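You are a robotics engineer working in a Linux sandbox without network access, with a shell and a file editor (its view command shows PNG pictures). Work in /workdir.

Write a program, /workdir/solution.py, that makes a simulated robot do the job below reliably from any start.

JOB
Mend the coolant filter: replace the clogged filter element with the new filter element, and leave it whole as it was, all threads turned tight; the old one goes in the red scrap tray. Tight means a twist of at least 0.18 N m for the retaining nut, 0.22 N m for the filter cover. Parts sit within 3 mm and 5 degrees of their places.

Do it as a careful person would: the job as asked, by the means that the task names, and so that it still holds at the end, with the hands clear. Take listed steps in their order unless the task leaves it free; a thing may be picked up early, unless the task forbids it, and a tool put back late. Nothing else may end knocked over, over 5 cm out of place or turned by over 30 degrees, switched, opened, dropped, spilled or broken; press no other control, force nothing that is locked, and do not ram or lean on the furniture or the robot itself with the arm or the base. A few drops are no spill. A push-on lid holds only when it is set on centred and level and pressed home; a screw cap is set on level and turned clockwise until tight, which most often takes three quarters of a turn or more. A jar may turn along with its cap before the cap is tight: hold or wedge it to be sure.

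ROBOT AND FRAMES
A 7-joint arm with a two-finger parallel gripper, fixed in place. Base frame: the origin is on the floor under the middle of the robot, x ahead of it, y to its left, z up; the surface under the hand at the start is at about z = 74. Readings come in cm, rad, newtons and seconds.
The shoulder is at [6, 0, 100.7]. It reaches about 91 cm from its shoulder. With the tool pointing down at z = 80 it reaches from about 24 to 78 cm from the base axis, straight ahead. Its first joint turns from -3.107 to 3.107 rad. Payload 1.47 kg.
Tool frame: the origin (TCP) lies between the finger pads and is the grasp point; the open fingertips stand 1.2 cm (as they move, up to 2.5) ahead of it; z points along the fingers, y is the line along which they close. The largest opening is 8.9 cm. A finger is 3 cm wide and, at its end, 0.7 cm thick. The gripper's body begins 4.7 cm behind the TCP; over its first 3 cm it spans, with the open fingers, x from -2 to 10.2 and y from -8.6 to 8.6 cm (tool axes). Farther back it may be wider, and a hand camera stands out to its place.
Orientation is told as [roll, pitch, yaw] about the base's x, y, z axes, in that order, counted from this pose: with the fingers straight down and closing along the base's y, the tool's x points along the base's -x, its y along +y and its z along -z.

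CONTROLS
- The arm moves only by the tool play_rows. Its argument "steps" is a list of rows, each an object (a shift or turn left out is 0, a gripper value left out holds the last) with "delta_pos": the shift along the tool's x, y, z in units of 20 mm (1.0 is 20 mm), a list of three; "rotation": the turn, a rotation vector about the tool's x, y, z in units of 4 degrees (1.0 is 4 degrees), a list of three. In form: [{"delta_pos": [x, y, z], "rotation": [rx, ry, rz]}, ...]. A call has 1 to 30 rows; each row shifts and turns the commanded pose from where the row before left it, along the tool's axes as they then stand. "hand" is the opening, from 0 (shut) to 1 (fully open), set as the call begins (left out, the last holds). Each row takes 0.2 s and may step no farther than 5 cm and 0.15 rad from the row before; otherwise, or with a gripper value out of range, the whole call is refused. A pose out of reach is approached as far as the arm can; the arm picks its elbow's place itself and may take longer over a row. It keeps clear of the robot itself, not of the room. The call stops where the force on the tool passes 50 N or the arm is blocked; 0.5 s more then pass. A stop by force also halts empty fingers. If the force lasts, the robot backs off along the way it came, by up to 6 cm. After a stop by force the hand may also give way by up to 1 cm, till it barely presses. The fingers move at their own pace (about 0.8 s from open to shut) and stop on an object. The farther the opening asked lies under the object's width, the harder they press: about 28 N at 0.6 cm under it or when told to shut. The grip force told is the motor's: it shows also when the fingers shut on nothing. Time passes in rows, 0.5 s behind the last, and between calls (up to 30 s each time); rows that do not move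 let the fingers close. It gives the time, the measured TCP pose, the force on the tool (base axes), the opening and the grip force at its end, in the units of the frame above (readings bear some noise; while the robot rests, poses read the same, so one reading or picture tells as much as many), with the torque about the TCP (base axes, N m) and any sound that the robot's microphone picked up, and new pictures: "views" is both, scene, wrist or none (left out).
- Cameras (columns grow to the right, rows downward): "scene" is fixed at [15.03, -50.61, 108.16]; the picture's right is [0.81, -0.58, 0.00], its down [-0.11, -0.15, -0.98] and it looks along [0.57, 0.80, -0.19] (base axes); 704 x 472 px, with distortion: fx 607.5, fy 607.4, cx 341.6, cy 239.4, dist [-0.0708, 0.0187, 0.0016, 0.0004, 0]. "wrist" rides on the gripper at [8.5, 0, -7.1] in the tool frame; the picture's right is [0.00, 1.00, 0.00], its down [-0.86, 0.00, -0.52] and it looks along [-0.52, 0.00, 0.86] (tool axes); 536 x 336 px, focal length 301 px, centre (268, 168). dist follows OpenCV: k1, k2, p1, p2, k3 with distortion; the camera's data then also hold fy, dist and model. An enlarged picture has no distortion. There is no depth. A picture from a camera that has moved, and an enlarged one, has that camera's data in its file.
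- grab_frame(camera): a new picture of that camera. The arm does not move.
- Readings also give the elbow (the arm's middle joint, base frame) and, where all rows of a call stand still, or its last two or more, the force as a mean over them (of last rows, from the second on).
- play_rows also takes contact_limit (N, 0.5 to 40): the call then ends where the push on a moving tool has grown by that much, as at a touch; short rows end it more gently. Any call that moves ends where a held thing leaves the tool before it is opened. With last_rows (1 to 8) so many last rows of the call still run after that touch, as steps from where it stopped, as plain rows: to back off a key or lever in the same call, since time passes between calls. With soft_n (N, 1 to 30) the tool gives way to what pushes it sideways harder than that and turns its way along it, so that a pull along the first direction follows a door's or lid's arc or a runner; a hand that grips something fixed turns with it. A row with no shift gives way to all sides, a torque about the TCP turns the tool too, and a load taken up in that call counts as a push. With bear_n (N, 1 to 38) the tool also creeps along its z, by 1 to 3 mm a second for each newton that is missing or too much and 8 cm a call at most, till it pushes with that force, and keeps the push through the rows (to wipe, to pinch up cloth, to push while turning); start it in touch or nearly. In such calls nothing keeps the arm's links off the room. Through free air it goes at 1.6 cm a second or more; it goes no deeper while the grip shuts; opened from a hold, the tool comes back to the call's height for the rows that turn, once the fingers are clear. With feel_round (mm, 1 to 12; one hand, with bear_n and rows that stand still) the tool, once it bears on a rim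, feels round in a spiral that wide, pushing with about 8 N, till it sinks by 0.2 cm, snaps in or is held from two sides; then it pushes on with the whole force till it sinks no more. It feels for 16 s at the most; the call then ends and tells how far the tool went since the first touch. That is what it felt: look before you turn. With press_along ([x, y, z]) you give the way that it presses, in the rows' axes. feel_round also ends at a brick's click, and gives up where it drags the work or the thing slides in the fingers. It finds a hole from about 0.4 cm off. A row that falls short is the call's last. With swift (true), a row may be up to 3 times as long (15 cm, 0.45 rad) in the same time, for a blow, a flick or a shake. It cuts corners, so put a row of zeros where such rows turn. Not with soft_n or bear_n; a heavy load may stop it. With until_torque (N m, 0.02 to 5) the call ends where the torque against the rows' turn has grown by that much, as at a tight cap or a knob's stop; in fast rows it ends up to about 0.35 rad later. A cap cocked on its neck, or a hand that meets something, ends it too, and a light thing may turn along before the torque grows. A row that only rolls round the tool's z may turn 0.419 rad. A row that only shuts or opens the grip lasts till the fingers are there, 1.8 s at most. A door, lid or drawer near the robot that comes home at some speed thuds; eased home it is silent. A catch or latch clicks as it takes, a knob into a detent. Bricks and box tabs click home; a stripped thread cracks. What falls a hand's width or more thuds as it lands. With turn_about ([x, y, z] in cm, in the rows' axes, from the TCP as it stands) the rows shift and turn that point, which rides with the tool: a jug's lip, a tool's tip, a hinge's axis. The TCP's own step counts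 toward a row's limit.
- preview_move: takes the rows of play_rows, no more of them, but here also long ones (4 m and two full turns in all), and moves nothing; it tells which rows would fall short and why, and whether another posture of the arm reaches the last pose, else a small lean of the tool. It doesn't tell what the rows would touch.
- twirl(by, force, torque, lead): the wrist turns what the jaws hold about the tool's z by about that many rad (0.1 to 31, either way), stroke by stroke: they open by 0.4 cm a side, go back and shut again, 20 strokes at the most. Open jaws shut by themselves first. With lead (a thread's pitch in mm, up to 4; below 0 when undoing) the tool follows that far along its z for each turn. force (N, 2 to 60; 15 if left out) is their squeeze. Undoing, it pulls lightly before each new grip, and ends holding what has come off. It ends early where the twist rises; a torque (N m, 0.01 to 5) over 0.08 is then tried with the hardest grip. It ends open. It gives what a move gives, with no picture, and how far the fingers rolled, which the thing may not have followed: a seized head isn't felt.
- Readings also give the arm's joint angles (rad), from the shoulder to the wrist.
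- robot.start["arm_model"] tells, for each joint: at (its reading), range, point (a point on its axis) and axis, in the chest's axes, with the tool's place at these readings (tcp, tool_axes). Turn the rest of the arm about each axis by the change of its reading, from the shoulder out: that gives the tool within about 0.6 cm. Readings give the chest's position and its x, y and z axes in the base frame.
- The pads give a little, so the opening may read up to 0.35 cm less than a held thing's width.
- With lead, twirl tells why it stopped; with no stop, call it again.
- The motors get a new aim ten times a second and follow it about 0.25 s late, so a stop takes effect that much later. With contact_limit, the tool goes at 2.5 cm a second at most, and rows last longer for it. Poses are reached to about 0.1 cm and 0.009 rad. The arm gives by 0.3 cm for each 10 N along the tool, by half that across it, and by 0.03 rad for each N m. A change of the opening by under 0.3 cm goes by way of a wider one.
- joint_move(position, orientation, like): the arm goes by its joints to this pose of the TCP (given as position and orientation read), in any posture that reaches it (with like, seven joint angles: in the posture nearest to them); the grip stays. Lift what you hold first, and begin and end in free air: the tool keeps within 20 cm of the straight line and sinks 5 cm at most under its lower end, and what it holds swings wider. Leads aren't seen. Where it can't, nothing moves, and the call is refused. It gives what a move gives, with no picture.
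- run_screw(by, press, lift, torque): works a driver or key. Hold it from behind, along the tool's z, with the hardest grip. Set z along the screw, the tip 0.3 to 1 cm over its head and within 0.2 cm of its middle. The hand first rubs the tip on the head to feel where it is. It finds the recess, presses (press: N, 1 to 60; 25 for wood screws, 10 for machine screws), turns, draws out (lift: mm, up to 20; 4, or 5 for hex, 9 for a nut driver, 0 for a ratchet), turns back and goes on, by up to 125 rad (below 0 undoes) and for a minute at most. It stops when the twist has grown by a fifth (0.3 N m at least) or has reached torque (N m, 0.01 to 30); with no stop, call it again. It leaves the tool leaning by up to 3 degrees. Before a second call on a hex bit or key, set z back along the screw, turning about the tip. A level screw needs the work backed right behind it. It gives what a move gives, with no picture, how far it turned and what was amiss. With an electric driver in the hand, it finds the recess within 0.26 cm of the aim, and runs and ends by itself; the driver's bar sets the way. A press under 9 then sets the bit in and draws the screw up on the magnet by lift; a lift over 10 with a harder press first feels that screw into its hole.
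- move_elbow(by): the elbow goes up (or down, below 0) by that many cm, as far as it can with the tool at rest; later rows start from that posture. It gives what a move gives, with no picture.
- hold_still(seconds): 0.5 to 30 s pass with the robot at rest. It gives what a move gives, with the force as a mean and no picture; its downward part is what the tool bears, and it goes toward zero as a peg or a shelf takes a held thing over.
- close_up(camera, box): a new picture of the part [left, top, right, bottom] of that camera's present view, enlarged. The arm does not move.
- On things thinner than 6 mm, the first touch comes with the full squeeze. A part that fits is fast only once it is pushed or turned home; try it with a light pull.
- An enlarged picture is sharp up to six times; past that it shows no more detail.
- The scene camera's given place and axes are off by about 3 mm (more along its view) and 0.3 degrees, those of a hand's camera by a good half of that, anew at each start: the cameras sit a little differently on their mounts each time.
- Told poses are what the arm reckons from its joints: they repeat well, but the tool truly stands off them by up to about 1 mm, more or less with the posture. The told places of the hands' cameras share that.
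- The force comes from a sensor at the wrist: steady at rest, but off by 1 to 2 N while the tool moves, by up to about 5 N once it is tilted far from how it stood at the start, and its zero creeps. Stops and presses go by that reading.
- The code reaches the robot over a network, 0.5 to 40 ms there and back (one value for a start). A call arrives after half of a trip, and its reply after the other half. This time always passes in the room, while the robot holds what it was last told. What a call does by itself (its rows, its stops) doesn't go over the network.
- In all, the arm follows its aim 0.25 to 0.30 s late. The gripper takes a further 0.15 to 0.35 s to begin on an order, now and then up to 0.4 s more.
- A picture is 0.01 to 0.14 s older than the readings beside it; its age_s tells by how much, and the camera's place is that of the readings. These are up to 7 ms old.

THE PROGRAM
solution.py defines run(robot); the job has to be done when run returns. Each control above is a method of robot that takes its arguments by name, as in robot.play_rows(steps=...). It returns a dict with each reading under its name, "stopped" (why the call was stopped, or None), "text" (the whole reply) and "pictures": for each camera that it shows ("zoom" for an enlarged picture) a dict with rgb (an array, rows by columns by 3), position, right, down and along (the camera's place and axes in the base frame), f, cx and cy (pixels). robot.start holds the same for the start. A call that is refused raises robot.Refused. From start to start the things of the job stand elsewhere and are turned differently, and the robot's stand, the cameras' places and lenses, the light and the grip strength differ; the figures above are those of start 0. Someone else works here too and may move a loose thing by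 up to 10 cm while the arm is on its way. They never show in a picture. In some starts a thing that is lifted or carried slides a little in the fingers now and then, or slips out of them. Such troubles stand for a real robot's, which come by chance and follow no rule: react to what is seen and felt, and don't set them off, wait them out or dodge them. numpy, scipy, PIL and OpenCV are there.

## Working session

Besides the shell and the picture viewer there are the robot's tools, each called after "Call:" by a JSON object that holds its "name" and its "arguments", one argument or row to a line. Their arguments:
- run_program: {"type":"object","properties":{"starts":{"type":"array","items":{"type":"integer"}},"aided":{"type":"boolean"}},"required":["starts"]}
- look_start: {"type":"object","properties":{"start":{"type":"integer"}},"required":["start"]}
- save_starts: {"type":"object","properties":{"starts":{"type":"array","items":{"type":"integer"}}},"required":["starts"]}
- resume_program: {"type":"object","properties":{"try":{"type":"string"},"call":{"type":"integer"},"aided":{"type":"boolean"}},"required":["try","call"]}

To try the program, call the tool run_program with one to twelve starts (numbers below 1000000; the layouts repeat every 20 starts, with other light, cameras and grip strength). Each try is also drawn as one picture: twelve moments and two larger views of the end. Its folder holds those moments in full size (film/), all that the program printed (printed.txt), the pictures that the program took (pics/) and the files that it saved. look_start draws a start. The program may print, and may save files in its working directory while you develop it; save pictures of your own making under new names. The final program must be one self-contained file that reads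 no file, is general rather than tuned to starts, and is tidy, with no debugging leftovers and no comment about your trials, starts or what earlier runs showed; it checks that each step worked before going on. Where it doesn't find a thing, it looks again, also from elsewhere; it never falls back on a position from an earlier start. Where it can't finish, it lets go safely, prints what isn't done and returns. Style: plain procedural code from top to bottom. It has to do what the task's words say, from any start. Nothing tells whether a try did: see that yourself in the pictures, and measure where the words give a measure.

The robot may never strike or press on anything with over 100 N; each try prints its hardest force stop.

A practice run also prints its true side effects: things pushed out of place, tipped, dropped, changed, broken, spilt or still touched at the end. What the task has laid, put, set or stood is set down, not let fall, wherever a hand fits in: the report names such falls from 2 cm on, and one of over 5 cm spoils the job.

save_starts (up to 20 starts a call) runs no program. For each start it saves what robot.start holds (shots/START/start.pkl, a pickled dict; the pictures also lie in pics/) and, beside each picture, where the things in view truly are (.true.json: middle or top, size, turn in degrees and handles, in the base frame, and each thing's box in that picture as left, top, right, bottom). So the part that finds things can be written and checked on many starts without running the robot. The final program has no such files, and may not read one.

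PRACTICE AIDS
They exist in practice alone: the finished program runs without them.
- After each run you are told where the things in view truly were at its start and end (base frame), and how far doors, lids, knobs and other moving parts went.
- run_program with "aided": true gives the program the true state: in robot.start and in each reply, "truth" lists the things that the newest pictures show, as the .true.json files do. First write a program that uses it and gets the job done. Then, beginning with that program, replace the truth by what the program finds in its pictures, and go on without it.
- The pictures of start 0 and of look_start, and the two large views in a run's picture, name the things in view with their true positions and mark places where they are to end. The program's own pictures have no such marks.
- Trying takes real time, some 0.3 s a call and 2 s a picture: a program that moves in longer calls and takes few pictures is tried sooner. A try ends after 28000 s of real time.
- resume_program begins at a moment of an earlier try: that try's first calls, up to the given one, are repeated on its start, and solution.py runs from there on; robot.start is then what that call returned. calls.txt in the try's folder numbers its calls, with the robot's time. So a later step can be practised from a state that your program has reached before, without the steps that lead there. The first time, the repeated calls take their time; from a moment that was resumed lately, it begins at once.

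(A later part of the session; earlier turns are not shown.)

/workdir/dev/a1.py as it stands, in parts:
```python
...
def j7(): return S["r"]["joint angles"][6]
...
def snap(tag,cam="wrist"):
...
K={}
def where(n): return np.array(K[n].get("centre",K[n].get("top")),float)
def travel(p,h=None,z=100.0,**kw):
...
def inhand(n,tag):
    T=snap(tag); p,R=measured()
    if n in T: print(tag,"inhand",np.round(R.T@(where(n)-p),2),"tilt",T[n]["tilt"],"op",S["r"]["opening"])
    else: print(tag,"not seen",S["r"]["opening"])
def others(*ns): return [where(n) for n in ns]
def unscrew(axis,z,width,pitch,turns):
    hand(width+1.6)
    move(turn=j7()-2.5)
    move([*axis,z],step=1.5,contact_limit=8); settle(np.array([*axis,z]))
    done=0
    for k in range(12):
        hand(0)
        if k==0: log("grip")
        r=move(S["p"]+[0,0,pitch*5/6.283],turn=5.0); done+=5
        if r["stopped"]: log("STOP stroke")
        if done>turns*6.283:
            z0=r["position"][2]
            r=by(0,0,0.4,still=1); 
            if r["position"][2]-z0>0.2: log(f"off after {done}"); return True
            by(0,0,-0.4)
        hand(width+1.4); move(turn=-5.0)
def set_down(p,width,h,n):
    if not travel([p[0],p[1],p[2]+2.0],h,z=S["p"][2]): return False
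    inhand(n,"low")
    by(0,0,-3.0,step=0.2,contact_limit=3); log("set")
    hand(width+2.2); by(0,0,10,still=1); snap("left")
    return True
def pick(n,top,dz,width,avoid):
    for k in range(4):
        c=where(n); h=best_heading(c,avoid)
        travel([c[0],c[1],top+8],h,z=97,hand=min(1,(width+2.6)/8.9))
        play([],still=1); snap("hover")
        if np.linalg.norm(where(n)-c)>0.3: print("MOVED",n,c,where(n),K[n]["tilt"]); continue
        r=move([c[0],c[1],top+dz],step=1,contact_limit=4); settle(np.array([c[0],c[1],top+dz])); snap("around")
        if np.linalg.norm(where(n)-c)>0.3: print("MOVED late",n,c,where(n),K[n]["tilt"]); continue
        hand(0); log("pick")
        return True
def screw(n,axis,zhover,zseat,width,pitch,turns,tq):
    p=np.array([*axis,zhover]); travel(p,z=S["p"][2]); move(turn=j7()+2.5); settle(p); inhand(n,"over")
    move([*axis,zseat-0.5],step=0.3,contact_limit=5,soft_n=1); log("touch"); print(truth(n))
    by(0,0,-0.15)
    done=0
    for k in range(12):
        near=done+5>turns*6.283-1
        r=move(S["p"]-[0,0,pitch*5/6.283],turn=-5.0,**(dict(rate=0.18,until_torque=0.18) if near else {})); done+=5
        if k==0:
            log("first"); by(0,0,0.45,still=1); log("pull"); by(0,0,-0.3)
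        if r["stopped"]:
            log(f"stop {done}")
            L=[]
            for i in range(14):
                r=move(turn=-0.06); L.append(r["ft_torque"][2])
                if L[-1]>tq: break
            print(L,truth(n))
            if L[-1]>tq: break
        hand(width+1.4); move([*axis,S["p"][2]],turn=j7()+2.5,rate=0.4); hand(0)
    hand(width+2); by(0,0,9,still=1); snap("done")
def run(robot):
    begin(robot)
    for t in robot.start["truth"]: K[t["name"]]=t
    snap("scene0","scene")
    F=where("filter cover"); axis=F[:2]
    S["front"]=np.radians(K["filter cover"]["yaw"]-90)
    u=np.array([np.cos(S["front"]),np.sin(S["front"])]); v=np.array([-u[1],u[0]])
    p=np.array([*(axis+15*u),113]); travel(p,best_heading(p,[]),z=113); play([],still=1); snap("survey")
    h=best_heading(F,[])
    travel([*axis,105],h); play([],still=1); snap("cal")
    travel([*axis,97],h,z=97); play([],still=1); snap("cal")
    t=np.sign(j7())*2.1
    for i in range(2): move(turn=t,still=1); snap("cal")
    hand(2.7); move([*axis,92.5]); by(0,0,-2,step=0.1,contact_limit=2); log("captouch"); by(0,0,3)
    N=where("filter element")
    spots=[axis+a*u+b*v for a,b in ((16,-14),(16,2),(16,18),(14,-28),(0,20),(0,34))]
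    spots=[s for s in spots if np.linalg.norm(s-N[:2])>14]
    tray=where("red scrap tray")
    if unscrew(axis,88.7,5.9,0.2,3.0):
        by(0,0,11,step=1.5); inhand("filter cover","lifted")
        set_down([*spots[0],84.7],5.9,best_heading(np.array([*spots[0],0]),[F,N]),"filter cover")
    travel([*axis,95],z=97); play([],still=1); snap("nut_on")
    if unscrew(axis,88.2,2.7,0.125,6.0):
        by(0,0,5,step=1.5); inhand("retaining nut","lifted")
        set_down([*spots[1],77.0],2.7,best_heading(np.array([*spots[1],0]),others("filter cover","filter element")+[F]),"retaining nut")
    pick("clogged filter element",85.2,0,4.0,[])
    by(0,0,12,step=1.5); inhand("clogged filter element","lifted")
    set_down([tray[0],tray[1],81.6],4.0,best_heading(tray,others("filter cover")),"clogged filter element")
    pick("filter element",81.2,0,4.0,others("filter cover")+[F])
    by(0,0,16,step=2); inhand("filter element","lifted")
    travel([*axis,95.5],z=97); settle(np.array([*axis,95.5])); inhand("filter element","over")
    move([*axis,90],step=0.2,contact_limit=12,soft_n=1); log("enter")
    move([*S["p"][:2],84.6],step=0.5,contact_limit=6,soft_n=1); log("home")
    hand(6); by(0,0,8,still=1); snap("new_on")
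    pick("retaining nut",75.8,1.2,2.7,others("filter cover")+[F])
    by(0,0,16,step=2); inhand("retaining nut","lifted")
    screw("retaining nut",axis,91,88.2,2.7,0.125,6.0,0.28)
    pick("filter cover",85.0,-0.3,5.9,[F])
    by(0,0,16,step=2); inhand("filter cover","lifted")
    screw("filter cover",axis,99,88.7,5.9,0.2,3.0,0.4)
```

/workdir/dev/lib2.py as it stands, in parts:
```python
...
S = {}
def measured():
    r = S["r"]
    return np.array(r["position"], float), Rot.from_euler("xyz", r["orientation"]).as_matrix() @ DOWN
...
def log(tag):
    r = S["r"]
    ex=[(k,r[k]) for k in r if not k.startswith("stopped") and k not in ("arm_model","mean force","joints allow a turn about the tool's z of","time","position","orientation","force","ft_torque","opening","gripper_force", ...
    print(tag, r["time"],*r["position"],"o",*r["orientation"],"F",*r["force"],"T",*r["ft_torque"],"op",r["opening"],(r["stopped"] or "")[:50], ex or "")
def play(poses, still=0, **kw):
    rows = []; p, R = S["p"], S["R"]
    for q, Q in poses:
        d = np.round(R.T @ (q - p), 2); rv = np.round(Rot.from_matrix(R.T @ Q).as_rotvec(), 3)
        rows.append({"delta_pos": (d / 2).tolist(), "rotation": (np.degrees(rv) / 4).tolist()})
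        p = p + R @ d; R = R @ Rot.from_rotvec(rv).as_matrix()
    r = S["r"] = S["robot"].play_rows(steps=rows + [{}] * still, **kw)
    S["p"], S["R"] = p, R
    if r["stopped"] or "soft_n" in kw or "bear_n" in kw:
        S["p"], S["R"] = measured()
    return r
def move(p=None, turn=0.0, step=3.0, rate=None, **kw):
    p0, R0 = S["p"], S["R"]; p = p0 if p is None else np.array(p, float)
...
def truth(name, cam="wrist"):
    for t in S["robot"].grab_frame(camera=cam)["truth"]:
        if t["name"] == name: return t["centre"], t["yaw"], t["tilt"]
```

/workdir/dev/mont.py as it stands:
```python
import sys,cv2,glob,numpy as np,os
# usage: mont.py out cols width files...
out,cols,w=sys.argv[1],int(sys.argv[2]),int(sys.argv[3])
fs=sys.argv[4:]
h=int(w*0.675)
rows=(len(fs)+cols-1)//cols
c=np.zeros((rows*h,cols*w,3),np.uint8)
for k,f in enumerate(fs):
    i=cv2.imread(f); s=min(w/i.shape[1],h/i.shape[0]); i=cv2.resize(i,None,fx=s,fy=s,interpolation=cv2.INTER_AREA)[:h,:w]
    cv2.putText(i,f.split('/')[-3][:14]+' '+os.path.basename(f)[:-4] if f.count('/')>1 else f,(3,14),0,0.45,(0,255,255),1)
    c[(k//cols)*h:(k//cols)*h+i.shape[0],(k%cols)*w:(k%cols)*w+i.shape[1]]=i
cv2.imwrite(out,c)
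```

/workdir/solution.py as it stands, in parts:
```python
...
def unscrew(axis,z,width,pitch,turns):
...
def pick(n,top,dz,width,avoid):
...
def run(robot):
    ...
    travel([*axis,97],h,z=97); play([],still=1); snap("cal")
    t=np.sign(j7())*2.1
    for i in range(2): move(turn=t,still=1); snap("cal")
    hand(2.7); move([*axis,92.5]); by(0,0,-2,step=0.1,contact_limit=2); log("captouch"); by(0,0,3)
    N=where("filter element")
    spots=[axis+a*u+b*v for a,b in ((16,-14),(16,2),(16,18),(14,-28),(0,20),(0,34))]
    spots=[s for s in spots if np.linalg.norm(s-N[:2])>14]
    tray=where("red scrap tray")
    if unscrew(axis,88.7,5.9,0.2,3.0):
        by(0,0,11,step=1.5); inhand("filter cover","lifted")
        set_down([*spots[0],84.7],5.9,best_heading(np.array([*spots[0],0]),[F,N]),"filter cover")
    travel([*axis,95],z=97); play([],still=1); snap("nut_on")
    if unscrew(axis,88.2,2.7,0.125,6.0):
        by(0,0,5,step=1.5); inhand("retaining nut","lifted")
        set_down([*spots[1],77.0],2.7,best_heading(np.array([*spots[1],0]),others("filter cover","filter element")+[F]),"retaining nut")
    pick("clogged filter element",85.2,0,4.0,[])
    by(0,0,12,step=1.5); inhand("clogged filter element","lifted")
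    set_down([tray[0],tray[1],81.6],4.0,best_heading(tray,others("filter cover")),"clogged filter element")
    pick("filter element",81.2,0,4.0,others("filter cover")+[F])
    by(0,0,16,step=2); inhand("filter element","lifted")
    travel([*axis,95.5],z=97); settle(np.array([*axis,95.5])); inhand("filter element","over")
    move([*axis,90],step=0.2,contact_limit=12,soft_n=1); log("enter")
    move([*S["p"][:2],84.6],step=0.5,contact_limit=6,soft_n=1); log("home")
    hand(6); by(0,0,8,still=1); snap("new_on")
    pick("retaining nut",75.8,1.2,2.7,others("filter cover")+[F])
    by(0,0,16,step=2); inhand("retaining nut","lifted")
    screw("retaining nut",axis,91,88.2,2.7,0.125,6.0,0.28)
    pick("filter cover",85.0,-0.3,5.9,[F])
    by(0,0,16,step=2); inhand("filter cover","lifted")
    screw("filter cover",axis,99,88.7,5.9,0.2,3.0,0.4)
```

```bash
cd /workdir; ls runs; cat runs/013_start0/printed.txt | cut -c1-150; ls runs/013_start0
```

```text
002_start0
003_start0
004_start0
005_start0
006_start0
007_start0
008_start0
009_start0
010_start0
011_start0
012_start0
013_start0
013_start16
captouch 17.7 61.97 4.96 91.51 o 0.0 0.002 -1.581 F 0.1 0.0 0.5 T 0.01 0.02 0.01 op 2.72 stopped in row 12: the force on the tool changed b 
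grip 27.9 61.99 5.01 88.72 o 0.0 -0.004 1.246 F -0.1 0.1 0.5 T -0.01 0.0 0.0 op 5.83  
off after 20 59.8 61.96 4.99 89.75 o -0.004 -0.009 -0.037 F 0.0 0.1 -1.1 T -0.03 0.0 0.0 op 5.87  
lifted inhand [0.07 0.01 5.23] tilt 0 op 5.87
low inhand [-0.    0.01  5.22] tilt 0 op 5.87
set 68.2 46.01 18.94 84.78 o -0.007 -0.007 0.002 F -0.2 0.5 -0.1 T 0.02 0.02 0.01 op 5.87 stopped in row 11: the force on the tool changed b 
grip 86.5 62.0 5.05 88.22 o 0.0 -0.003 1.333 F -2.9 -0.3 2.0 T -0.02 0.16 -0.05 op 2.6  
off after 40 152.8 62.07 4.99 89.43 o 0.003 0.002 0.047 F 0.0 -0.1 -0.8 T 0.01 0.0 0.0 op 2.68  
lifted inhand [0.03 0.02 2.15] tilt 0 op 2.68
STOP down 156.5 46.06 3.0 94.33 o 0.003 0.003 -0.002 F 0.3 -0.3 -0.4 T 0.01 0.04 0.0 op 0.0 stopped in row 1: the held thing left the tool; th 
pick 167.8 61.97 4.98 85.22 o -0.001 0.004 -0.002 F -0.1 -0.1 0.1 T 0.0 0.0 0.0 op 4.01  
lifted inhand [ 0.02 -0.05  3.62] tilt 0 op 4.01
low inhand [0.02 0.   3.64] tilt 0 op 4.01
set 177.6 62.97 33.04 81.63 o -0.004 0.0 0.007 F -0.1 -0.2 0.5 T 0.04 0.01 0.0 op 4.01 stopped in row 12: the force on the tool changed b 
pick 194.8 67.67 -5.93 81.22 o 0.001 0.0 -0.183 F 0.0 -0.1 0.2 T -0.01 0.0 0.0 op 3.95  
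lifted inhand [ 0.01 -0.01  3.56] tilt 0 op 3.95
over inhand [0.06 0.01 3.64] tilt 0 op 3.95
enter 207.8 62.01 5.03 90.03 o -0.005 0.004 -0.185 F -0.1 0.5 0.0 T -0.02 -0.02 0.0 op 3.95  
home 210.6 62.08 5.04 85.19 o -0.005 0.004 -0.185 F 0.0 -0.1 0.4 T -0.02 0.04 0.0 op 3.95 stopped in row 11: the force on the tool changed b 
pick 222.8 47.13 9.64 77.03 o -0.005 -0.003 -0.002 F -0.5 0.0 0.3 T 0.0 0.0 0.0 op 1.81  
lifted inhand [0.12 0.01 1.52] tilt 90 op 1.81
over inhand [0.1 0.  1.6] tilt 90 op 1.81
touch 232.2 62.03 5.14 89.52 o -0.005 -0.004 0.032 F -0.1 -0.2 0.5 T -0.01 -0.01 0.0 op 1.81 stopped in row 8: the force on the tool changed by 
([61.9, 5.1, 88.0], 2.0, 90)
first 236.2 62.05 5.07 89.55 o -0.006 -0.004 1.306 F -0.6 -0.4 5.2 T -0.07 0.01 0.0 op 1.81  
pull 237.1 62.01 5.11 89.71 o -0.005 -0.003 1.313 F 0.5 0.0 -0.8 T 0.0 0.08 -0.01 op 1.81  
stop 60 346.4 62.01 5.03 88.37 o 0.0 -0.003 -0.817 F -0.7 -0.5 0.1 T 0.07 -0.05 -0.09 op 0.72 stopped in row 3: the torque grew by the amount as 
[0.26, 0.23, 0.19, 0.21, 0.17, 0.17, 0.14, 0.18, 0.24, 0.23, 0.22, 0.19, 0.16, 0.18] ([46.1, -50.7, 75.4], -25.0, 96)
pick 374.6 46.17 19.92 84.71 o 0.002 -0.002 0.007 F 0.2 0.3 0.3 T -0.08 0.03 0.0 op 5.87  
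lifted inhand [-0.02 -0.04  5.22] tilt 0 op 5.87
over inhand [-0.07 -0.04  5.24] tilt 0 op 5.87
touch 390.4 61.95 5.03 89.33 o 0.002 0.0 -0.04 F -0.8 0.2 0.3 T -0.03 -0.01 0.05 op 5.87 stopped in row 7: the force on the tool changed by 
([62.0, 5.0, 84.1], -24.0, 0)
first 394.4 61.99 4.98 89.14 o 0.0 0.002 1.239 F 1.3 0.2 2.7 T -0.02 0.0 0.05 op 5.87  
pull 395.4 61.99 4.98 89.15 o 0.0 0.002 1.236 F 4.2 1.3 -3.9 T -0.07 -0.1 -0.02 op 5.87  
stop 20 425.9 61.99 5.04 88.72 o 0.002 0.002 2.288 F -0.3 0.2 0.1 T 0.0 0.03 -0.27 op 5.83 stopped in row 22: the torque grew by the amount a 
[0.29, 0.34, 0.4, 0.39, 1.41] ([62.0, 5.0, 83.5], -25.0, 0)
calls.txt
film
film.png
pics
printed.txt
snap00_scene0.png
snap01_survey.png
snap02_cal.png
snap03_cal.png
snap04_cal.png
snap05_cal.png
snap06_lifted.png
snap07_low.png
snap08_left.png
snap09_nut_on.png
snap10_lifted.png
snap11_hover.png
snap12_around.png
snap13_lifted.png
snap14_low.png
snap15_left.png
snap16_hover.png
snap17_around.png
snap18_lifted.png
snap19_over.png
snap20_new_on.png
snap21_hover.png
snap22_around.png
snap23_lifted.png
snap24_over.png
snap25_done.png
snap26_hover.png
snap27_around.png
snap28_lifted.png
snap29_over.png
snap30_done.png
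snaps.json
solution.py
```

```bash
cd /workdir; python3 dev/mont.py pics/z.png 5 380 $(ls runs/013_start0/snap*.png | sed -n '2,31p'); grep -n "" runs/013_start0/calls.txt | sed -n '92,100p'
```

```text
92:92 155.9 s play_rows
93:93 156.5 s play_rows
94:94 157.8 s play_rows
95:95 159.4 s play_rows
96:96 160.3 s play_rows
97:97 161.1 s play_rows
98:98 161.1 s grab_frame
99:99 164.9 s play_rows
100:100 165.6 s play_rows
```

View /workdir/pics/z.png

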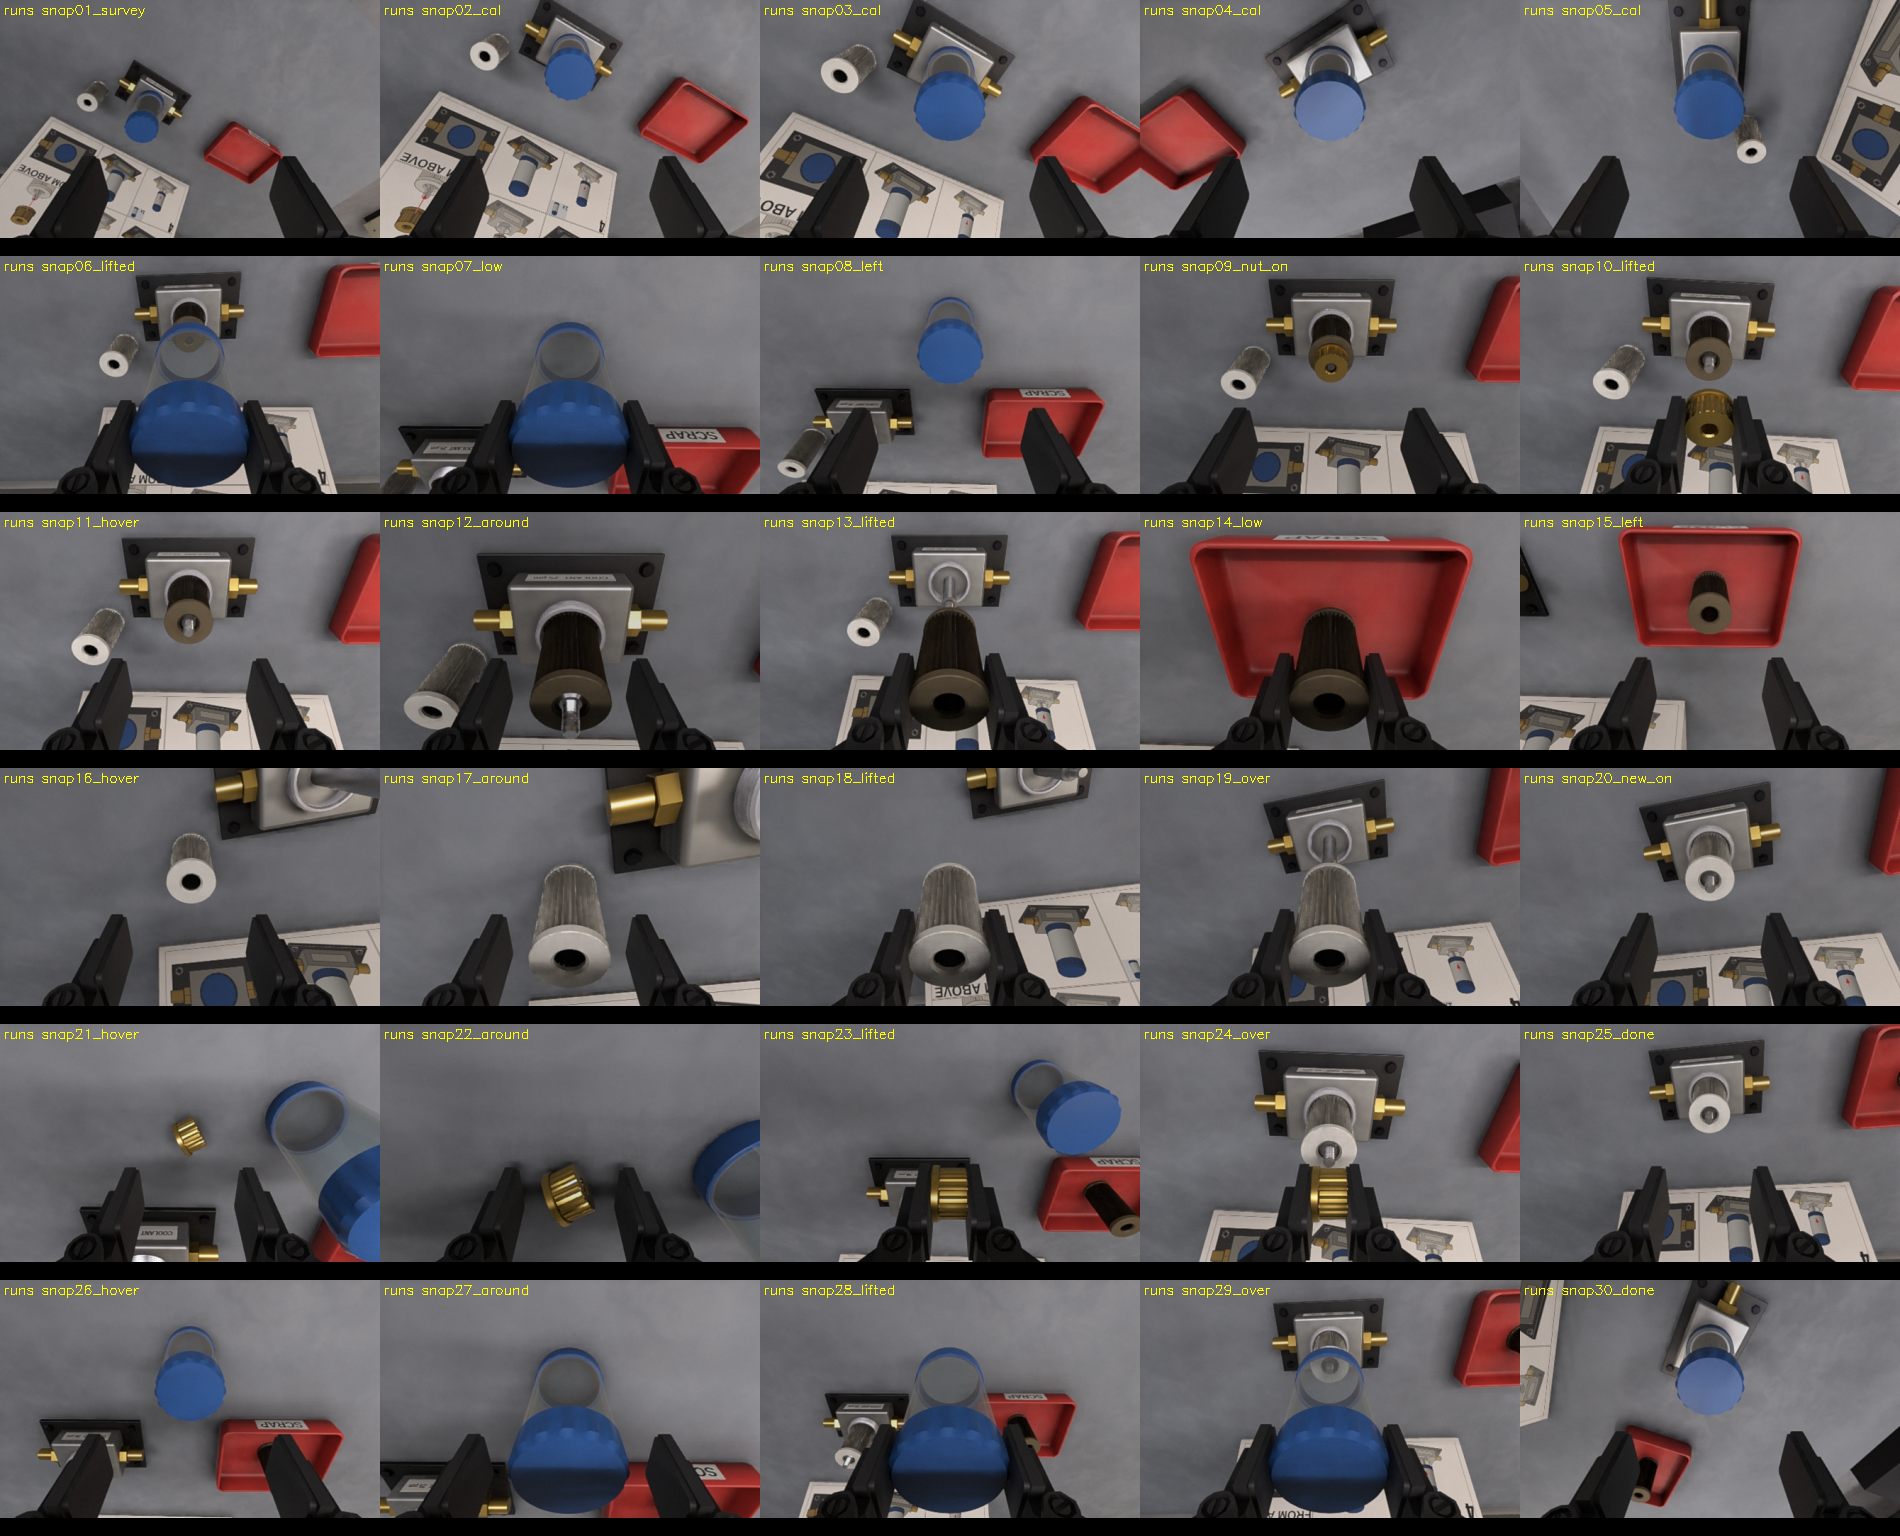

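```bash
cd /workdir; python3 - <<'EOF'
s=open('dev/lib2.py').read()
s=s.replace('''    S["p"], S["R"] = p, R
''','''    S["p"], S["R"] = p, R
    if r["stopped"] and "left the tool" in r["stopped"] and not S.get("lost"):
        S["lost"]=True; S["p"], S["R"] = measured(); print(r["text"].replace("\\n"," | ")[:700]); raise Lost()
''').replace('S = {}\n','S = {}\nclass Lost(Exception): pass\n')
open('dev/lib3.py','w').write(s)
s=open('dev/a1.py').read()
s=s.replace('''        if k==0: log("grip")
''','''        if k==0 and FINE:
            L=[move(turn=0.025)["ft_torque"][2] for i in range(8)]; print("loosen",L); move(turn=-0.0)
''')
s=s.replace('''dict(rate=0.18,until_torque=0.18)''','''dict(rate=0.17,until_torque=0.1)''')
s=s.replace('''            for i in range(14):
                r=move(turn=-0.06); L.append(r["ft_torque"][2])
                if L[-1]>tq: break
            print(L,truth(n))
            if L[-1]>tq: break
''','''            for i in range(24):
                r=move(turn=-0.04); L.append(r["ft_torque"][2])
                if L[-1]>tq or (i>4 and max(L[-4:])<0.07): break
            print(L,truth(n))
            if L[-1]>tq:
                if FINE:
                    print("back",[move(turn=0.025)["ft_torque"][2] for i in range(10)],truth(n))
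                    print("again",[move(turn=-0.025)["ft_torque"][2] for i in range(11)],truth(n))
                break
''')
s=s.replace('0.2,3.0,0.4)','0.2,3.0,0.32)')
s=s.replace('''    if n in T: print(tag,"inhand",np.round(R.T@(where(n)-p),2),"tilt",T[n]["tilt"],"op",S["r"]["opening"])
''','''    if n in T:
        d=np.round(R.T@(where(n)-p),2); z0={"filter cover":5.2,"retaining nut":2.1}.get(n,3.6)
        if np.linalg.norm(d-[0,0,z0])>0.2 or T[n]["tilt"]>1: print(tag,n,"SLID",d,"tilt",T[n]["tilt"],"op",S["r"]["opening"],S["r"]["time"])
''')
s=s.replace('log("set")','').replace('log("pick")','').replace('log("first"); ','').replace(' log("pull");','').replace('; log("enter")','').replace('; log("home")','').replace('log("touch"); print(truth(n))','print("touch",S["p"][2],truth(n))').replace('log(f"stop {done}")','print("stop",done)').replace('log(f"off after {done}")','print("off",done)').replace('log("captouch")','print("cap",S["p"][2],S["r"]["gripper_force"])')
s=s.replace('def run(robot):','FINE=True\ndef job(robot):')
s+='''
def run(robot):
    try: job(robot)
    except Lost:
        log("LOST"); p=S["p"].copy(); play([],still=5); snap("lost"); snap("lost_scene","scene")
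        move([*p[:2],104],hand=1,still=1); snap("lost_high")
        for n,t in K.items():
            if "centre" in t and t["centre"][2]<82 and n not in ("scrap tray",): print(n,t["centre"],t["yaw"],t["tilt"])
        for n in ("retaining nut","filter element","clogged filter element","filter cover"):
            if K[n]["tilt"]>20:
                c=where(n)
                if c[2]>73 and np.hypot(*c[:2])<72:
                    travel([*c[:2],98],z=104); play([],still=1); snap("lost_near")
                    move(turn=np.sign(j7())*1.5,still=1); snap("lost_near")
'''
open('dev/a2.py','w').write(s)
EOF
cat dev/lib3.py dev/a2.py > solution.py; python3 -m py_compile solution.py
```

```text
(no output)
```

Call:
{"name": "run_program", "arguments": {
  "starts": [1,2,3,4,5,6,7,8],
  "aided": true
}}

```text
start 1: the program ran to its end; ended at 450 s after 307 calls; force stops 0; side effects: none; picture: runs/014_start1/film.png
truly, at the start (base frame, cm): filter element middle [45.5, -13.7, 77.6], turned -73.0 degrees; retaining nut middle [57.0, 5.0, 86.1], turned -90.0 degrees; filter cover middle [57.0, 5.0, 83.5], turned -90.0 degrees; clogged filter element middle [57.0, 5.0, 81.6], turned -90.0 degrees; red scrap tray top [58.0, 33.0, 74.4], turned -90.0 degrees; scrap tray middle [58.0, 33.0, 75.7], turned -90.0 degrees
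truly, at the end (base frame, cm): filter element middle [57.0, 5.0, 81.6], turned -73.0 degrees; retaining nut middle [57.0, 5.0, 86.1], turned -34.0 degrees; filter cover middle [57.0, 5.0, 83.5], turned -8.0 degrees; clogged filter element middle [58.1, 33.0, 78.0], turned -69.0 degrees; red scrap tray top [58.0, 33.0, 74.4], turned -90.0 degrees; leaflet middle [83.4, 1.3, 87.3], turned -103.0 degrees; scrap tray middle [58.0, 33.0, 75.7], turned -90.0 degrees
cap 91.55 0.1
loosen [-0.39, -0.39, -0.39, -0.37, -0.37, -0.36, -0.32, -0.32]
off 20
loosen [-0.04, -0.02, -0.17, -0.14, -0.13, -0.05, -0.09, -0.1]
off 40
touch 89.01 ([57.0, 5.0, 86.8], -23.0, 0)
stop 40
[0.3] ([57.0, 5.0, 86.1], -33.0, 0)
back [-0.19, -0.24, -0.14, -0.12, -0.14, -0.15, -0.08, -0.09, -0.11, -0.05] ([57.0, 5.0, 86.1], -21.0, 0)
again [0.05, 0.07, 0.11, 0.13, 0.11, 0.19, 0.16, 0.25, 0.29, 0.28, 0.36] ([57.0, 5.0, 86.1], -34.0, 0)
touch 89.34 ([57.0, 5.0, 84.1], -14.0, 0)
stop 20
[0.15, 0.18, 0.22, 0.25, 0.28, 0.32, 0.34] ([57.0, 5.0, 83.5], -6.0, 0)
back [-0.24, -0.32, -0.3, -0.27, -0.26, -0.24, -0.22, -0.18, -0.17, -0.15] ([57.0, 5.0, 83.5], 7.0, 0)
again [0.16, 0.18, 0.2, 0.22, 0.25, 0.27, 0.27, 0.31, 0.34, 0.36, 0.36] ([57.0, 5.0, 83.5], -8.0, 0)

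start 2: the program ran to its end; ended at 454 s after 320 calls; force stops 0; side effects: none; picture: runs/014_start2/film.png
truly, at the start (base frame, cm): filter element middle [66.2, 11.7, 77.6], turned 175.0 degrees; retaining nut middle [57.0, 10.0, 86.1], turned -90.0 degrees; filter cover middle [57.0, 10.0, 83.5], turned -90.0 degrees; clogged filter element middle [57.0, 10.0, 81.6], turned -90.0 degrees; red scrap tray top [58.0, 38.0, 74.4], turned -90.0 degrees
truly, at the end (base frame, cm): filter element middle [57.0, 10.0, 81.6], turned 174.0 degrees; retaining nut middle [57.0, 10.0, 86.1], turned 18.0 degrees; filter cover middle [57.0, 10.0, 83.5], turned -7.0 degrees; clogged filter element middle [58.0, 37.9, 78.0], turned -90.0 degrees; red scrap tray top [58.0, 38.0, 74.4], turned -90.0 degrees; leaflet middle [80.6, 6.2, 87.3], turned -91.0 degrees; scrap tray middle [58.0, 38.0, 75.7], turned -90.0 degrees
cap 91.48 0.0
loosen [-0.41, -0.41, -0.4, -0.4, -0.39, -0.38, -0.35, -0.33]
off 20
loosen [-0.14, -0.13, -0.1, -0.07, -0.04, 0.03, -0.16, -0.15]
off 40
touch 89.01 ([57.0, 10.0, 86.8], 30.0, 0)
stop 40
[0.05, 0.07, 0.05, 0.01, 0.07, 0.08, 0.13, 0.17, 0.17, 0.23, 0.24, 0.31] ([57.0, 10.0, 86.1], 19.0, 0)
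back [-0.24, -0.28, -0.28, -0.15, -0.22, -0.13, -0.13, -0.16, -0.11, -0.13] ([57.0, 10.0, 86.1], 31.0, 0)
again [0.1, 0.13, 0.13, 0.16, 0.17, 0.19, 0.21, 0.25, 0.27, 0.33, 0.33] ([57.0, 10.0, 86.1], 18.0, 0)
touch 89.34 ([57.0, 10.0, 84.1], -11.0, 0)
stop 20
[0.19, 0.22, 0.25, 0.29, 0.32, 0.36] ([57.0, 10.0, 83.5], -5.0, 0)
back [-0.4, -0.38, -0.35, -0.33, -0.29, -0.29, -0.26, -0.24, -0.2, -0.2] ([57.0, 10.0, 83.5], 8.0, 0)
again [0.15, 0.18, 0.21, 0.22, 0.24, 0.28, 0.3, 0.31, 0.33, 0.36, 0.39] ([57.0, 10.0, 83.5], -7.0, 0)

start 3: the program ran to its end; ended at 444 s after 312 calls; force stops 0; side effects: none; picture: runs/014_start3/film.png
truly, at the start (base frame, cm): filter element middle [54.3, -8.6, 77.6], turned 134.0 degrees; retaining nut middle [62.0, 0.0, 86.1], turned -90.0 degrees; filter cover middle [62.0, 0.0, 83.5], turned -90.0 degrees; clogged filter element middle [62.0, 0.0, 81.6], turned -90.0 degrees; red scrap tray top [63.0, 28.0, 74.4], turned -90.0 degrees
truly, at the end (base frame, cm): filter element middle [62.0, 0.1, 81.6], turned 134.0 degrees; retaining nut middle [62.0, 0.0, 86.1], turned 20.0 degrees; filter cover middle [62.0, 0.0, 83.5], turned 8.0 degrees; clogged filter element middle [63.0, 28.0, 78.0], turned -90.0 degrees; red scrap tray top [63.0, 28.0, 74.4], turned -90.0 degrees; leaflet middle [89.7, 3.7, 87.3], turned -100.0 degrees; scrap tray middle [63.0, 28.0, 75.7], turned -90.0 degrees
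cap 91.53 0.1
loosen [-0.39, -0.39, -0.4, -0.39, -0.38, -0.36, -0.34, -0.31]
off 20
loosen [-0.05, -0.13, -0.15, -0.17, -0.14, -0.12, -0.11, -0.08]
off 40
touch 88.94 ([62.0, 0.0, 86.8], 33.0, 0)
stop 40
[0.14, 0.15, 0.21, 0.22, 0.27, 0.33] ([62.0, 0.0, 86.1], 21.0, 0)
back [-0.25, -0.29, -0.22, -0.23, -0.17, -0.08, -0.07, -0.03, -0.01, -0.02] ([62.0, 0.0, 86.1], 33.0, 0)
again [0.14, 0.07, 0.15, 0.1, 0.2, 0.23, 0.25, 0.27, 0.28, 0.32, 0.35] ([62.0, 0.0, 86.1], 20.0, 0)
touch 89.31 ([62.0, 0.0, 84.1], -1.0, 0)
stop 20
[0.17, 0.19, 0.21, 0.26, 0.28, 0.33] ([62.0, 0.0, 83.5], 9.0, 0)
back [-0.31, -0.27, -0.24, -0.22, -0.2, -0.17, -0.17, -0.14, -0.11, -0.1] ([62.0, 0.0, 83.5], 23.0, 0)
again [0.13, 0.14, 0.16, 0.18, 0.21, 0.24, 0.23, 0.29, 0.3, 0.32, 0.35] ([62.0, 0.0, 83.5], 8.0, 0)

start 4: the program ran to its end; ended at 469 s after 320 calls; force stops 0; side effects: none; picture: runs/014_start4/film.png
truly, at the start (base frame, cm): filter element middle [44.1, -5.6, 77.6], turned -171.0 degrees; retaining nut middle [57.0, 0.0, 86.1], turned -90.0 degrees; filter cover middle [57.0, 0.0, 83.5], turned -90.0 degrees; clogged filter element middle [57.0, 0.0, 81.6], turned -90.0 degrees; red scrap tray top [58.0, 28.0, 74.4], turned -90.0 degrees
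truly, at the end (base frame, cm): filter element middle [57.0, 0.0, 81.6], turned -171.0 degrees; retaining nut middle [57.0, 0.0, 86.1], turned 40.0 degrees; filter cover middle [57.0, 0.0, 83.5], turned -82.0 degrees; clogged filter element middle [58.0, 28.1, 78.0], turned -129.0 degrees; red scrap tray top [58.0, 28.0, 74.4], turned -90.0 degrees; leaflet middle [84.7, 5.2, 87.3], turned -98.0 degrees; scrap tray middle [58.0, 28.0, 75.7], turned -90.0 degrees
cap 91.52 0.0
loosen [-0.39, -0.38, -0.39, -0.39, -0.35, -0.34, -0.31, -0.3]
off 20
loosen [-0.14, -0.12, -0.13, -0.08, -0.08, -0.03, -0.05, -0.04]
off 40
touch 89.37 ([57.1, 0.1, 87.3], -25.0, 0)
stop 45
[0.15, 0.19, 0.18, 0.23, 0.24, 0.27, 0.35] ([57.0, 0.0, 86.1], 40.0, 0)
back [-0.14, -0.21, -0.26, -0.26, -0.21, -0.15, -0.11, -0.13, -0.07, -0.11] ([57.0, 0.0, 86.1], 51.0, 0)
again [0.15, 0.15, 0.17, 0.22, 0.22, 0.2, 0.27, 0.3, 0.31, 0.36, 0.39] ([57.0, 0.0, 86.1], 40.0, 0)
touch 89.34 ([57.0, 0.0, 84.1], -88.0, 0)
stop 20
[0.21, 0.24, 0.26, 0.31, 0.31, 0.39] ([57.0, 0.0, 83.5], -81.0, 0)
back [-0.35, -0.33, -0.3, -0.27, -0.25, -0.23, -0.21, -0.2, -0.16, -0.14] ([57.0, 0.0, 83.5], -68.0, 0)
again [0.19, 0.22, 0.23, 0.23, 0.28, 0.29, 0.31, 0.35, 0.37, 0.39, 0.41] ([57.0, 0.0, 83.5], -82.0, 0)

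start 5: the program ran to its end; ended at 248 s after 169 calls; force stops 0; side effects: none; picture: runs/014_start5/film.png
truly, at the start (base frame, cm): filter element middle [54.0, -20.4, 77.6], turned 163.0 degrees; retaining nut middle [57.0, -10.0, 86.1], turned -90.0 degrees; filter cover middle [57.0, -10.0, 83.5], turned -90.0 degrees; clogged filter element middle [57.0, -10.0, 81.6], turned -90.0 degrees; red scrap tray top [58.0, 18.0, 74.4], turned -90.0 degrees; scrap tray middle [58.0, 18.0, 75.7], turned -90.0 degrees
truly, at the end (base frame, cm): filter element middle [57.0, -10.0, 81.6], turned 163.0 degrees; retaining nut middle [41.6, -11.3, 74.9], turned 32.0 degrees; filter cover middle [41.0, 3.9, 79.5], turned 13.0 degrees; clogged filter element middle [58.0, 18.0, 78.0], turned -90.0 degrees; red scrap tray top [58.0, 18.0, 74.4], turned -90.0 degrees
cap 91.54 0.1
loosen [-0.41, -0.4, -0.4, -0.39, -0.38, -0.36, -0.32, -0.32]
off 20
loosen [-0.16, -0.09, -0.11, -0.09, -0.09, -0.1, -0.05, -0.03]
off 40
low retaining nut SLID [0.03 0.04 2.56] tilt 1 op 2.6 173.9
time: 244.7 | position: [41.02, -11.97, 90.86] | orientation: [0.003, -0.009, -0.285] | force: [0.3, -0.5, -0.5] | ft_torque: [0.07, 0.05, 0.0] | opening: 0.0 | gripper_force: 23.1 | joint angles: [1.15, -1.093, -1.213, 2.405, -0.998, 1.429, -2.393] | elbow: [0.21, -25.0, 115.8] | joints allow a turn about the tool's z of: [6.109, -0.698] | chest position: [-0.0, 0.0, 100.7] | chest axes: [[1.0, 0.0, -0.0001], [0.0, 1.0, 0.0], [0.0001, 0.0, 1.0]] | stopped in row 8: the held thing left the tool; the commanded pose is now the measured one
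LOST 244.7 41.02 -11.97 90.86 o 0.003 -0.009 -0.285 F 0.3 -0.5 -0.5 T 0.07 0.05 0.0 op 0.0 stopped in row 8: the held thing left the tool; th 
filter element [57.0, -10.0, 81.6] 163.0 0
retaining nut [41.6, -11.3, 74.9] 32.0 0
filter cover [41.0, 3.9, 79.5] 13.0 0
clogged filter element [58.0, 18.0, 78.0] -90.0 0

start 6: the program ran to its end; ended at 440 s after 305 calls; force stops 0; side effects: none; picture: runs/014_start6/film.png
truly, at the start (base frame, cm): filter element middle [50.3, -17.0, 77.6], turned -80.0 degrees; retaining nut middle [62.0, 0.0, 86.1], turned -90.0 degrees; filter cover middle [62.0, 0.0, 83.5], turned -90.0 degrees; clogged filter element middle [62.0, 0.0, 81.6], turned -90.0 degrees; red scrap tray top [63.0, 28.0, 74.4], turned -90.0 degrees; leaflet middle [81.5, -8.9, 87.3], turned -77.0 degrees
truly, at the end (base frame, cm): filter element middle [62.0, 0.0, 81.6], turned -79.0 degrees; retaining nut middle [62.0, 0.0, 86.1], turned 20.0 degrees; filter cover middle [62.0, 0.0, 83.5], turned -13.0 degrees; clogged filter element middle [63.2, 27.9, 78.0], turned -91.0 degrees; red scrap tray top [63.0, 28.0, 74.4], turned -90.0 degrees; leaflet middle [81.5, -8.9, 87.3], turned -77.0 degrees; scrap tray middle [63.0, 28.0, 75.7], turned -90.0 degrees
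cap 91.54 0.1
loosen [-0.4, -0.4, -0.39, -0.4, -0.39, -0.37, -0.35, -0.31]
off 20
loosen [-0.05, -0.11, -0.16, -0.15, -0.12, -0.12, -0.12, -0.07]
off 40
touch 89.06 ([62.0, 0.0, 86.8], 31.0, 0)
stop 40
[0.14, 0.18, 0.2, 0.24, 0.29] ([62.0, 0.0, 86.1], 21.0, 0)
back [-0.26, -0.24, -0.21, -0.13, -0.05, -0.13, -0.05, -0.02, -0.01, -0.05] ([62.0, 0.0, 86.1], 34.0, 0)
again [-0.03, 0.0, 0.06, 0.1, 0.05, 0.12, 0.22, 0.22, 0.26, 0.25, 0.28] ([62.0, 0.0, 86.1], 20.0, 0)
touch 89.34 ([62.0, 0.0, 84.1], -19.0, 0)
stop 20
[0.2, 0.23, 0.25, 0.29, 0.33] ([62.0, 0.0, 83.5], -11.0, 0)
back [-0.33, -0.32, -0.3, -0.27, -0.23, -0.21, -0.21, -0.17, -0.15, -0.13] ([62.0, 0.0, 83.5], 2.0, 0)
again [0.14, 0.16, 0.18, 0.2, 0.22, 0.24, 0.27, 0.29, 0.29, 0.33, 0.36] ([62.0, 0.0, 83.5], -13.0, 0)

start 7: the program ran to its end; ended at 448 s after 321 calls; force stops 0; side effects: none; picture: runs/014_start7/film.png
truly, at the start (base frame, cm): filter element middle [49.8, -27.7, 77.6], turned 45.0 degrees; retaining nut middle [57.0, 0.0, 86.1], turned -90.0 degrees; filter cover middle [57.0, 0.0, 83.5], turned -90.0 degrees; clogged filter element middle [57.0, 0.0, 81.6], turned -90.0 degrees
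truly, at the end (base frame, cm): filter element middle [57.0, 0.0, 81.6], turned 39.0 degrees; retaining nut middle [57.0, 0.0, 86.1], turned -35.0 degrees; filter cover middle [57.0, 0.0, 83.5], turned -15.0 degrees; clogged filter element middle [58.1, 27.9, 78.0], turned -90.0 degrees; red scrap tray top [58.0, 28.0, 74.4], turned -90.0 degrees; leaflet middle [84.2, -0.9, 87.3], turned -78.0 degrees; scrap tray middle [58.0, 28.0, 75.7], turned -90.0 degrees
cap 91.55 0.0
loosen [-0.4, -0.38, -0.4, -0.4, -0.38, -0.37, -0.33, -0.33]
off 20
loosen [-0.18, -0.15, -0.14, -0.12, -0.04, -0.02, -0.05, -0.06]
off 40
MOVED late retaining nut [41.  -1.9 74.9] [35.1 -0.4 74.9] 0
touch 88.99 ([57.0, 0.0, 86.8], -21.0, 0)
stop 40
[0.2, 0.28, 0.34] ([57.0, 0.0, 86.1], -34.0, 0)
back [-0.24, -0.31, -0.24, -0.24, -0.22, -0.15, -0.08, -0.11, -0.13, -0.11] ([57.0, 0.0, 86.1], -22.0, 0)
again [0.1, 0.03, 0.07, 0.17, 0.16, 0.22, 0.26, 0.21, 0.3, 0.33, 0.32] ([57.0, 0.0, 86.1], -35.0, 0)
touch 89.32 ([57.0, 0.0, 84.1], -21.0, 0)
stop 20
[0.2, 0.24, 0.25, 0.31, 0.34] ([57.0, 0.0, 83.5], -13.0, 0)
back [-0.34, -0.33, -0.3, -0.28, -0.26, -0.24, -0.21, -0.18, -0.17, -0.15] ([57.0, 0.0, 83.5], 0.0, 0)
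again [0.15, 0.16, 0.18, 0.21, 0.23, 0.26, 0.27, 0.29, 0.32, 0.34, 0.35] ([57.0, 0.0, 83.5], -15.0, 0)

start 8: the program ran to its end; ended at 457 s after 307 calls; force stops 0; side effects: none; picture: runs/014_start8/film.png
truly, at the start (base frame, cm): filter element middle [23.5, -48.1, 77.6], turned 158.0 degrees; retaining nut middle [47.4, -40.3, 86.1], turned -135.0 degrees; filter cover middle [47.4, -40.3, 83.5], turned -135.0 degrees; clogged filter element middle [47.4, -40.3, 81.6], turned -135.0 degrees; red scrap tray top [67.9, -21.2, 74.4], turned -135.0 degrees
truly, at the end (base frame, cm): filter element middle [47.4, -40.3, 81.6], turned 157.0 degrees; retaining nut middle [47.4, -40.3, 86.1], turned -25.0 degrees; filter cover middle [47.4, -40.3, 83.5], turned -51.0 degrees; clogged filter element middle [67.9, -21.2, 78.0], turned -135.0 degrees; red scrap tray top [67.9, -21.2, 74.4], turned -135.0 degrees; leaflet middle [66.9, -54.2, 87.3], turned -126.0 degrees; scrap tray middle [67.9, -21.2, 75.7], turned -135.0 degrees
cap 91.43 0.1
loosen [-0.41, -0.41, -0.39, -0.41, -0.4, -0.36, -0.35, -0.32]
off 20
low filter cover SLID [-0.08 -0.12  5.43] tilt 0 op 5.76 75.6
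loosen [-0.17, -0.14, -0.11, -0.12, -0.08, -0.1, -0.07, -0.07]
off 40
low retaining nut SLID [-0.01 -0.08  2.29] tilt 0 op 2.68 178.1
touch 88.88 ([47.4, -40.3, 86.8], -11.0, 0)
stop 40
[0.19, 0.29] ([47.4, -40.3, 86.1], -21.0, 0)
back [-0.1, -0.05, -0.01, -0.18, -0.22, -0.17, -0.17, -0.09, -0.1, -0.1] ([47.4, -40.3, 86.1], -13.0, 0)
again [0.15, 0.11, 0.19, 0.16, 0.24, 0.22, 0.23, 0.32, 0.31, 0.38, 0.44] ([47.4, -40.3, 86.1], -25.0, 0)
touch 89.27 ([47.4, -40.3, 84.1], -58.0, 0)
stop 20
[0.2, 0.23, 0.27, 0.29, 0.33] ([47.4, -40.3, 83.5], -49.0, 0)
back [-0.24, -0.31, -0.27, -0.25, -0.24, -0.21, -0.19, -0.17, -0.16, -0.13] ([47.4, -40.3, 83.5], -36.0, 0)
again [0.15, 0.15, 0.18, 0.21, 0.24, 0.26, 0.28, 0.3, 0.31, 0.34, 0.36] ([47.4, -40.3, 83.5], -51.0, 0)
```

```bash
cd /workdir; python3 - <<'EOF'
s=open('dev/a2.py').read()
s=s.replace('FINE=True','FINE=False')
s=s.replace('unscrew(axis,88.7,','unscrew(axis,87.9,').replace('[*spots[0],84.7]','[*spots[0],83.9]').replace('pick("filter cover",85.0,-0.3','pick("filter cover",85.0,-1.1').replace('axis,99,88.7','axis,98.2,87.9')
s=s.replace('85.2,0,4.0','85.2,-0.8,4.0').replace('tray[1],81.6]','tray[1],80.8]').replace('81.2,0,4.0','81.2,-0.8,4.0').replace('95.5','94.7').replace('[*axis,90]','[*axis,89.2]').replace('84.6]','83.8]')
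s=s.replace('"filter cover":5.2,"retaining nut":2.1}.get(n,3.6)','"filter cover":4.4,"retaining nut":2.1}.get(n,2.8)')
s=s.replace('print("cap",S["p"][2],S["r"]["gripper_force"])','pass').replace('print("off",done)','pass').replace('print("stop",done)','pass').replace('print(L,truth(n))','print(done,L[-1],end="; ")').replace('print("touch",S["p"][2],truth(n))','print("touch",S["p"][2],end="; ")').replace('print(r["text"]','pass#')
open('dev/a3.py','w').write(s)
s=open('dev/lib3.py').read()
s=s.replace('print(r["text"].replace("\\n"," | ")[:700]); ','')
open('dev/lib3.py','w').write(s)
EOF
cat dev/lib3.py dev/a3.py > solution.py; python3 -m py_compile solution.py
```

```text
(no output)
```

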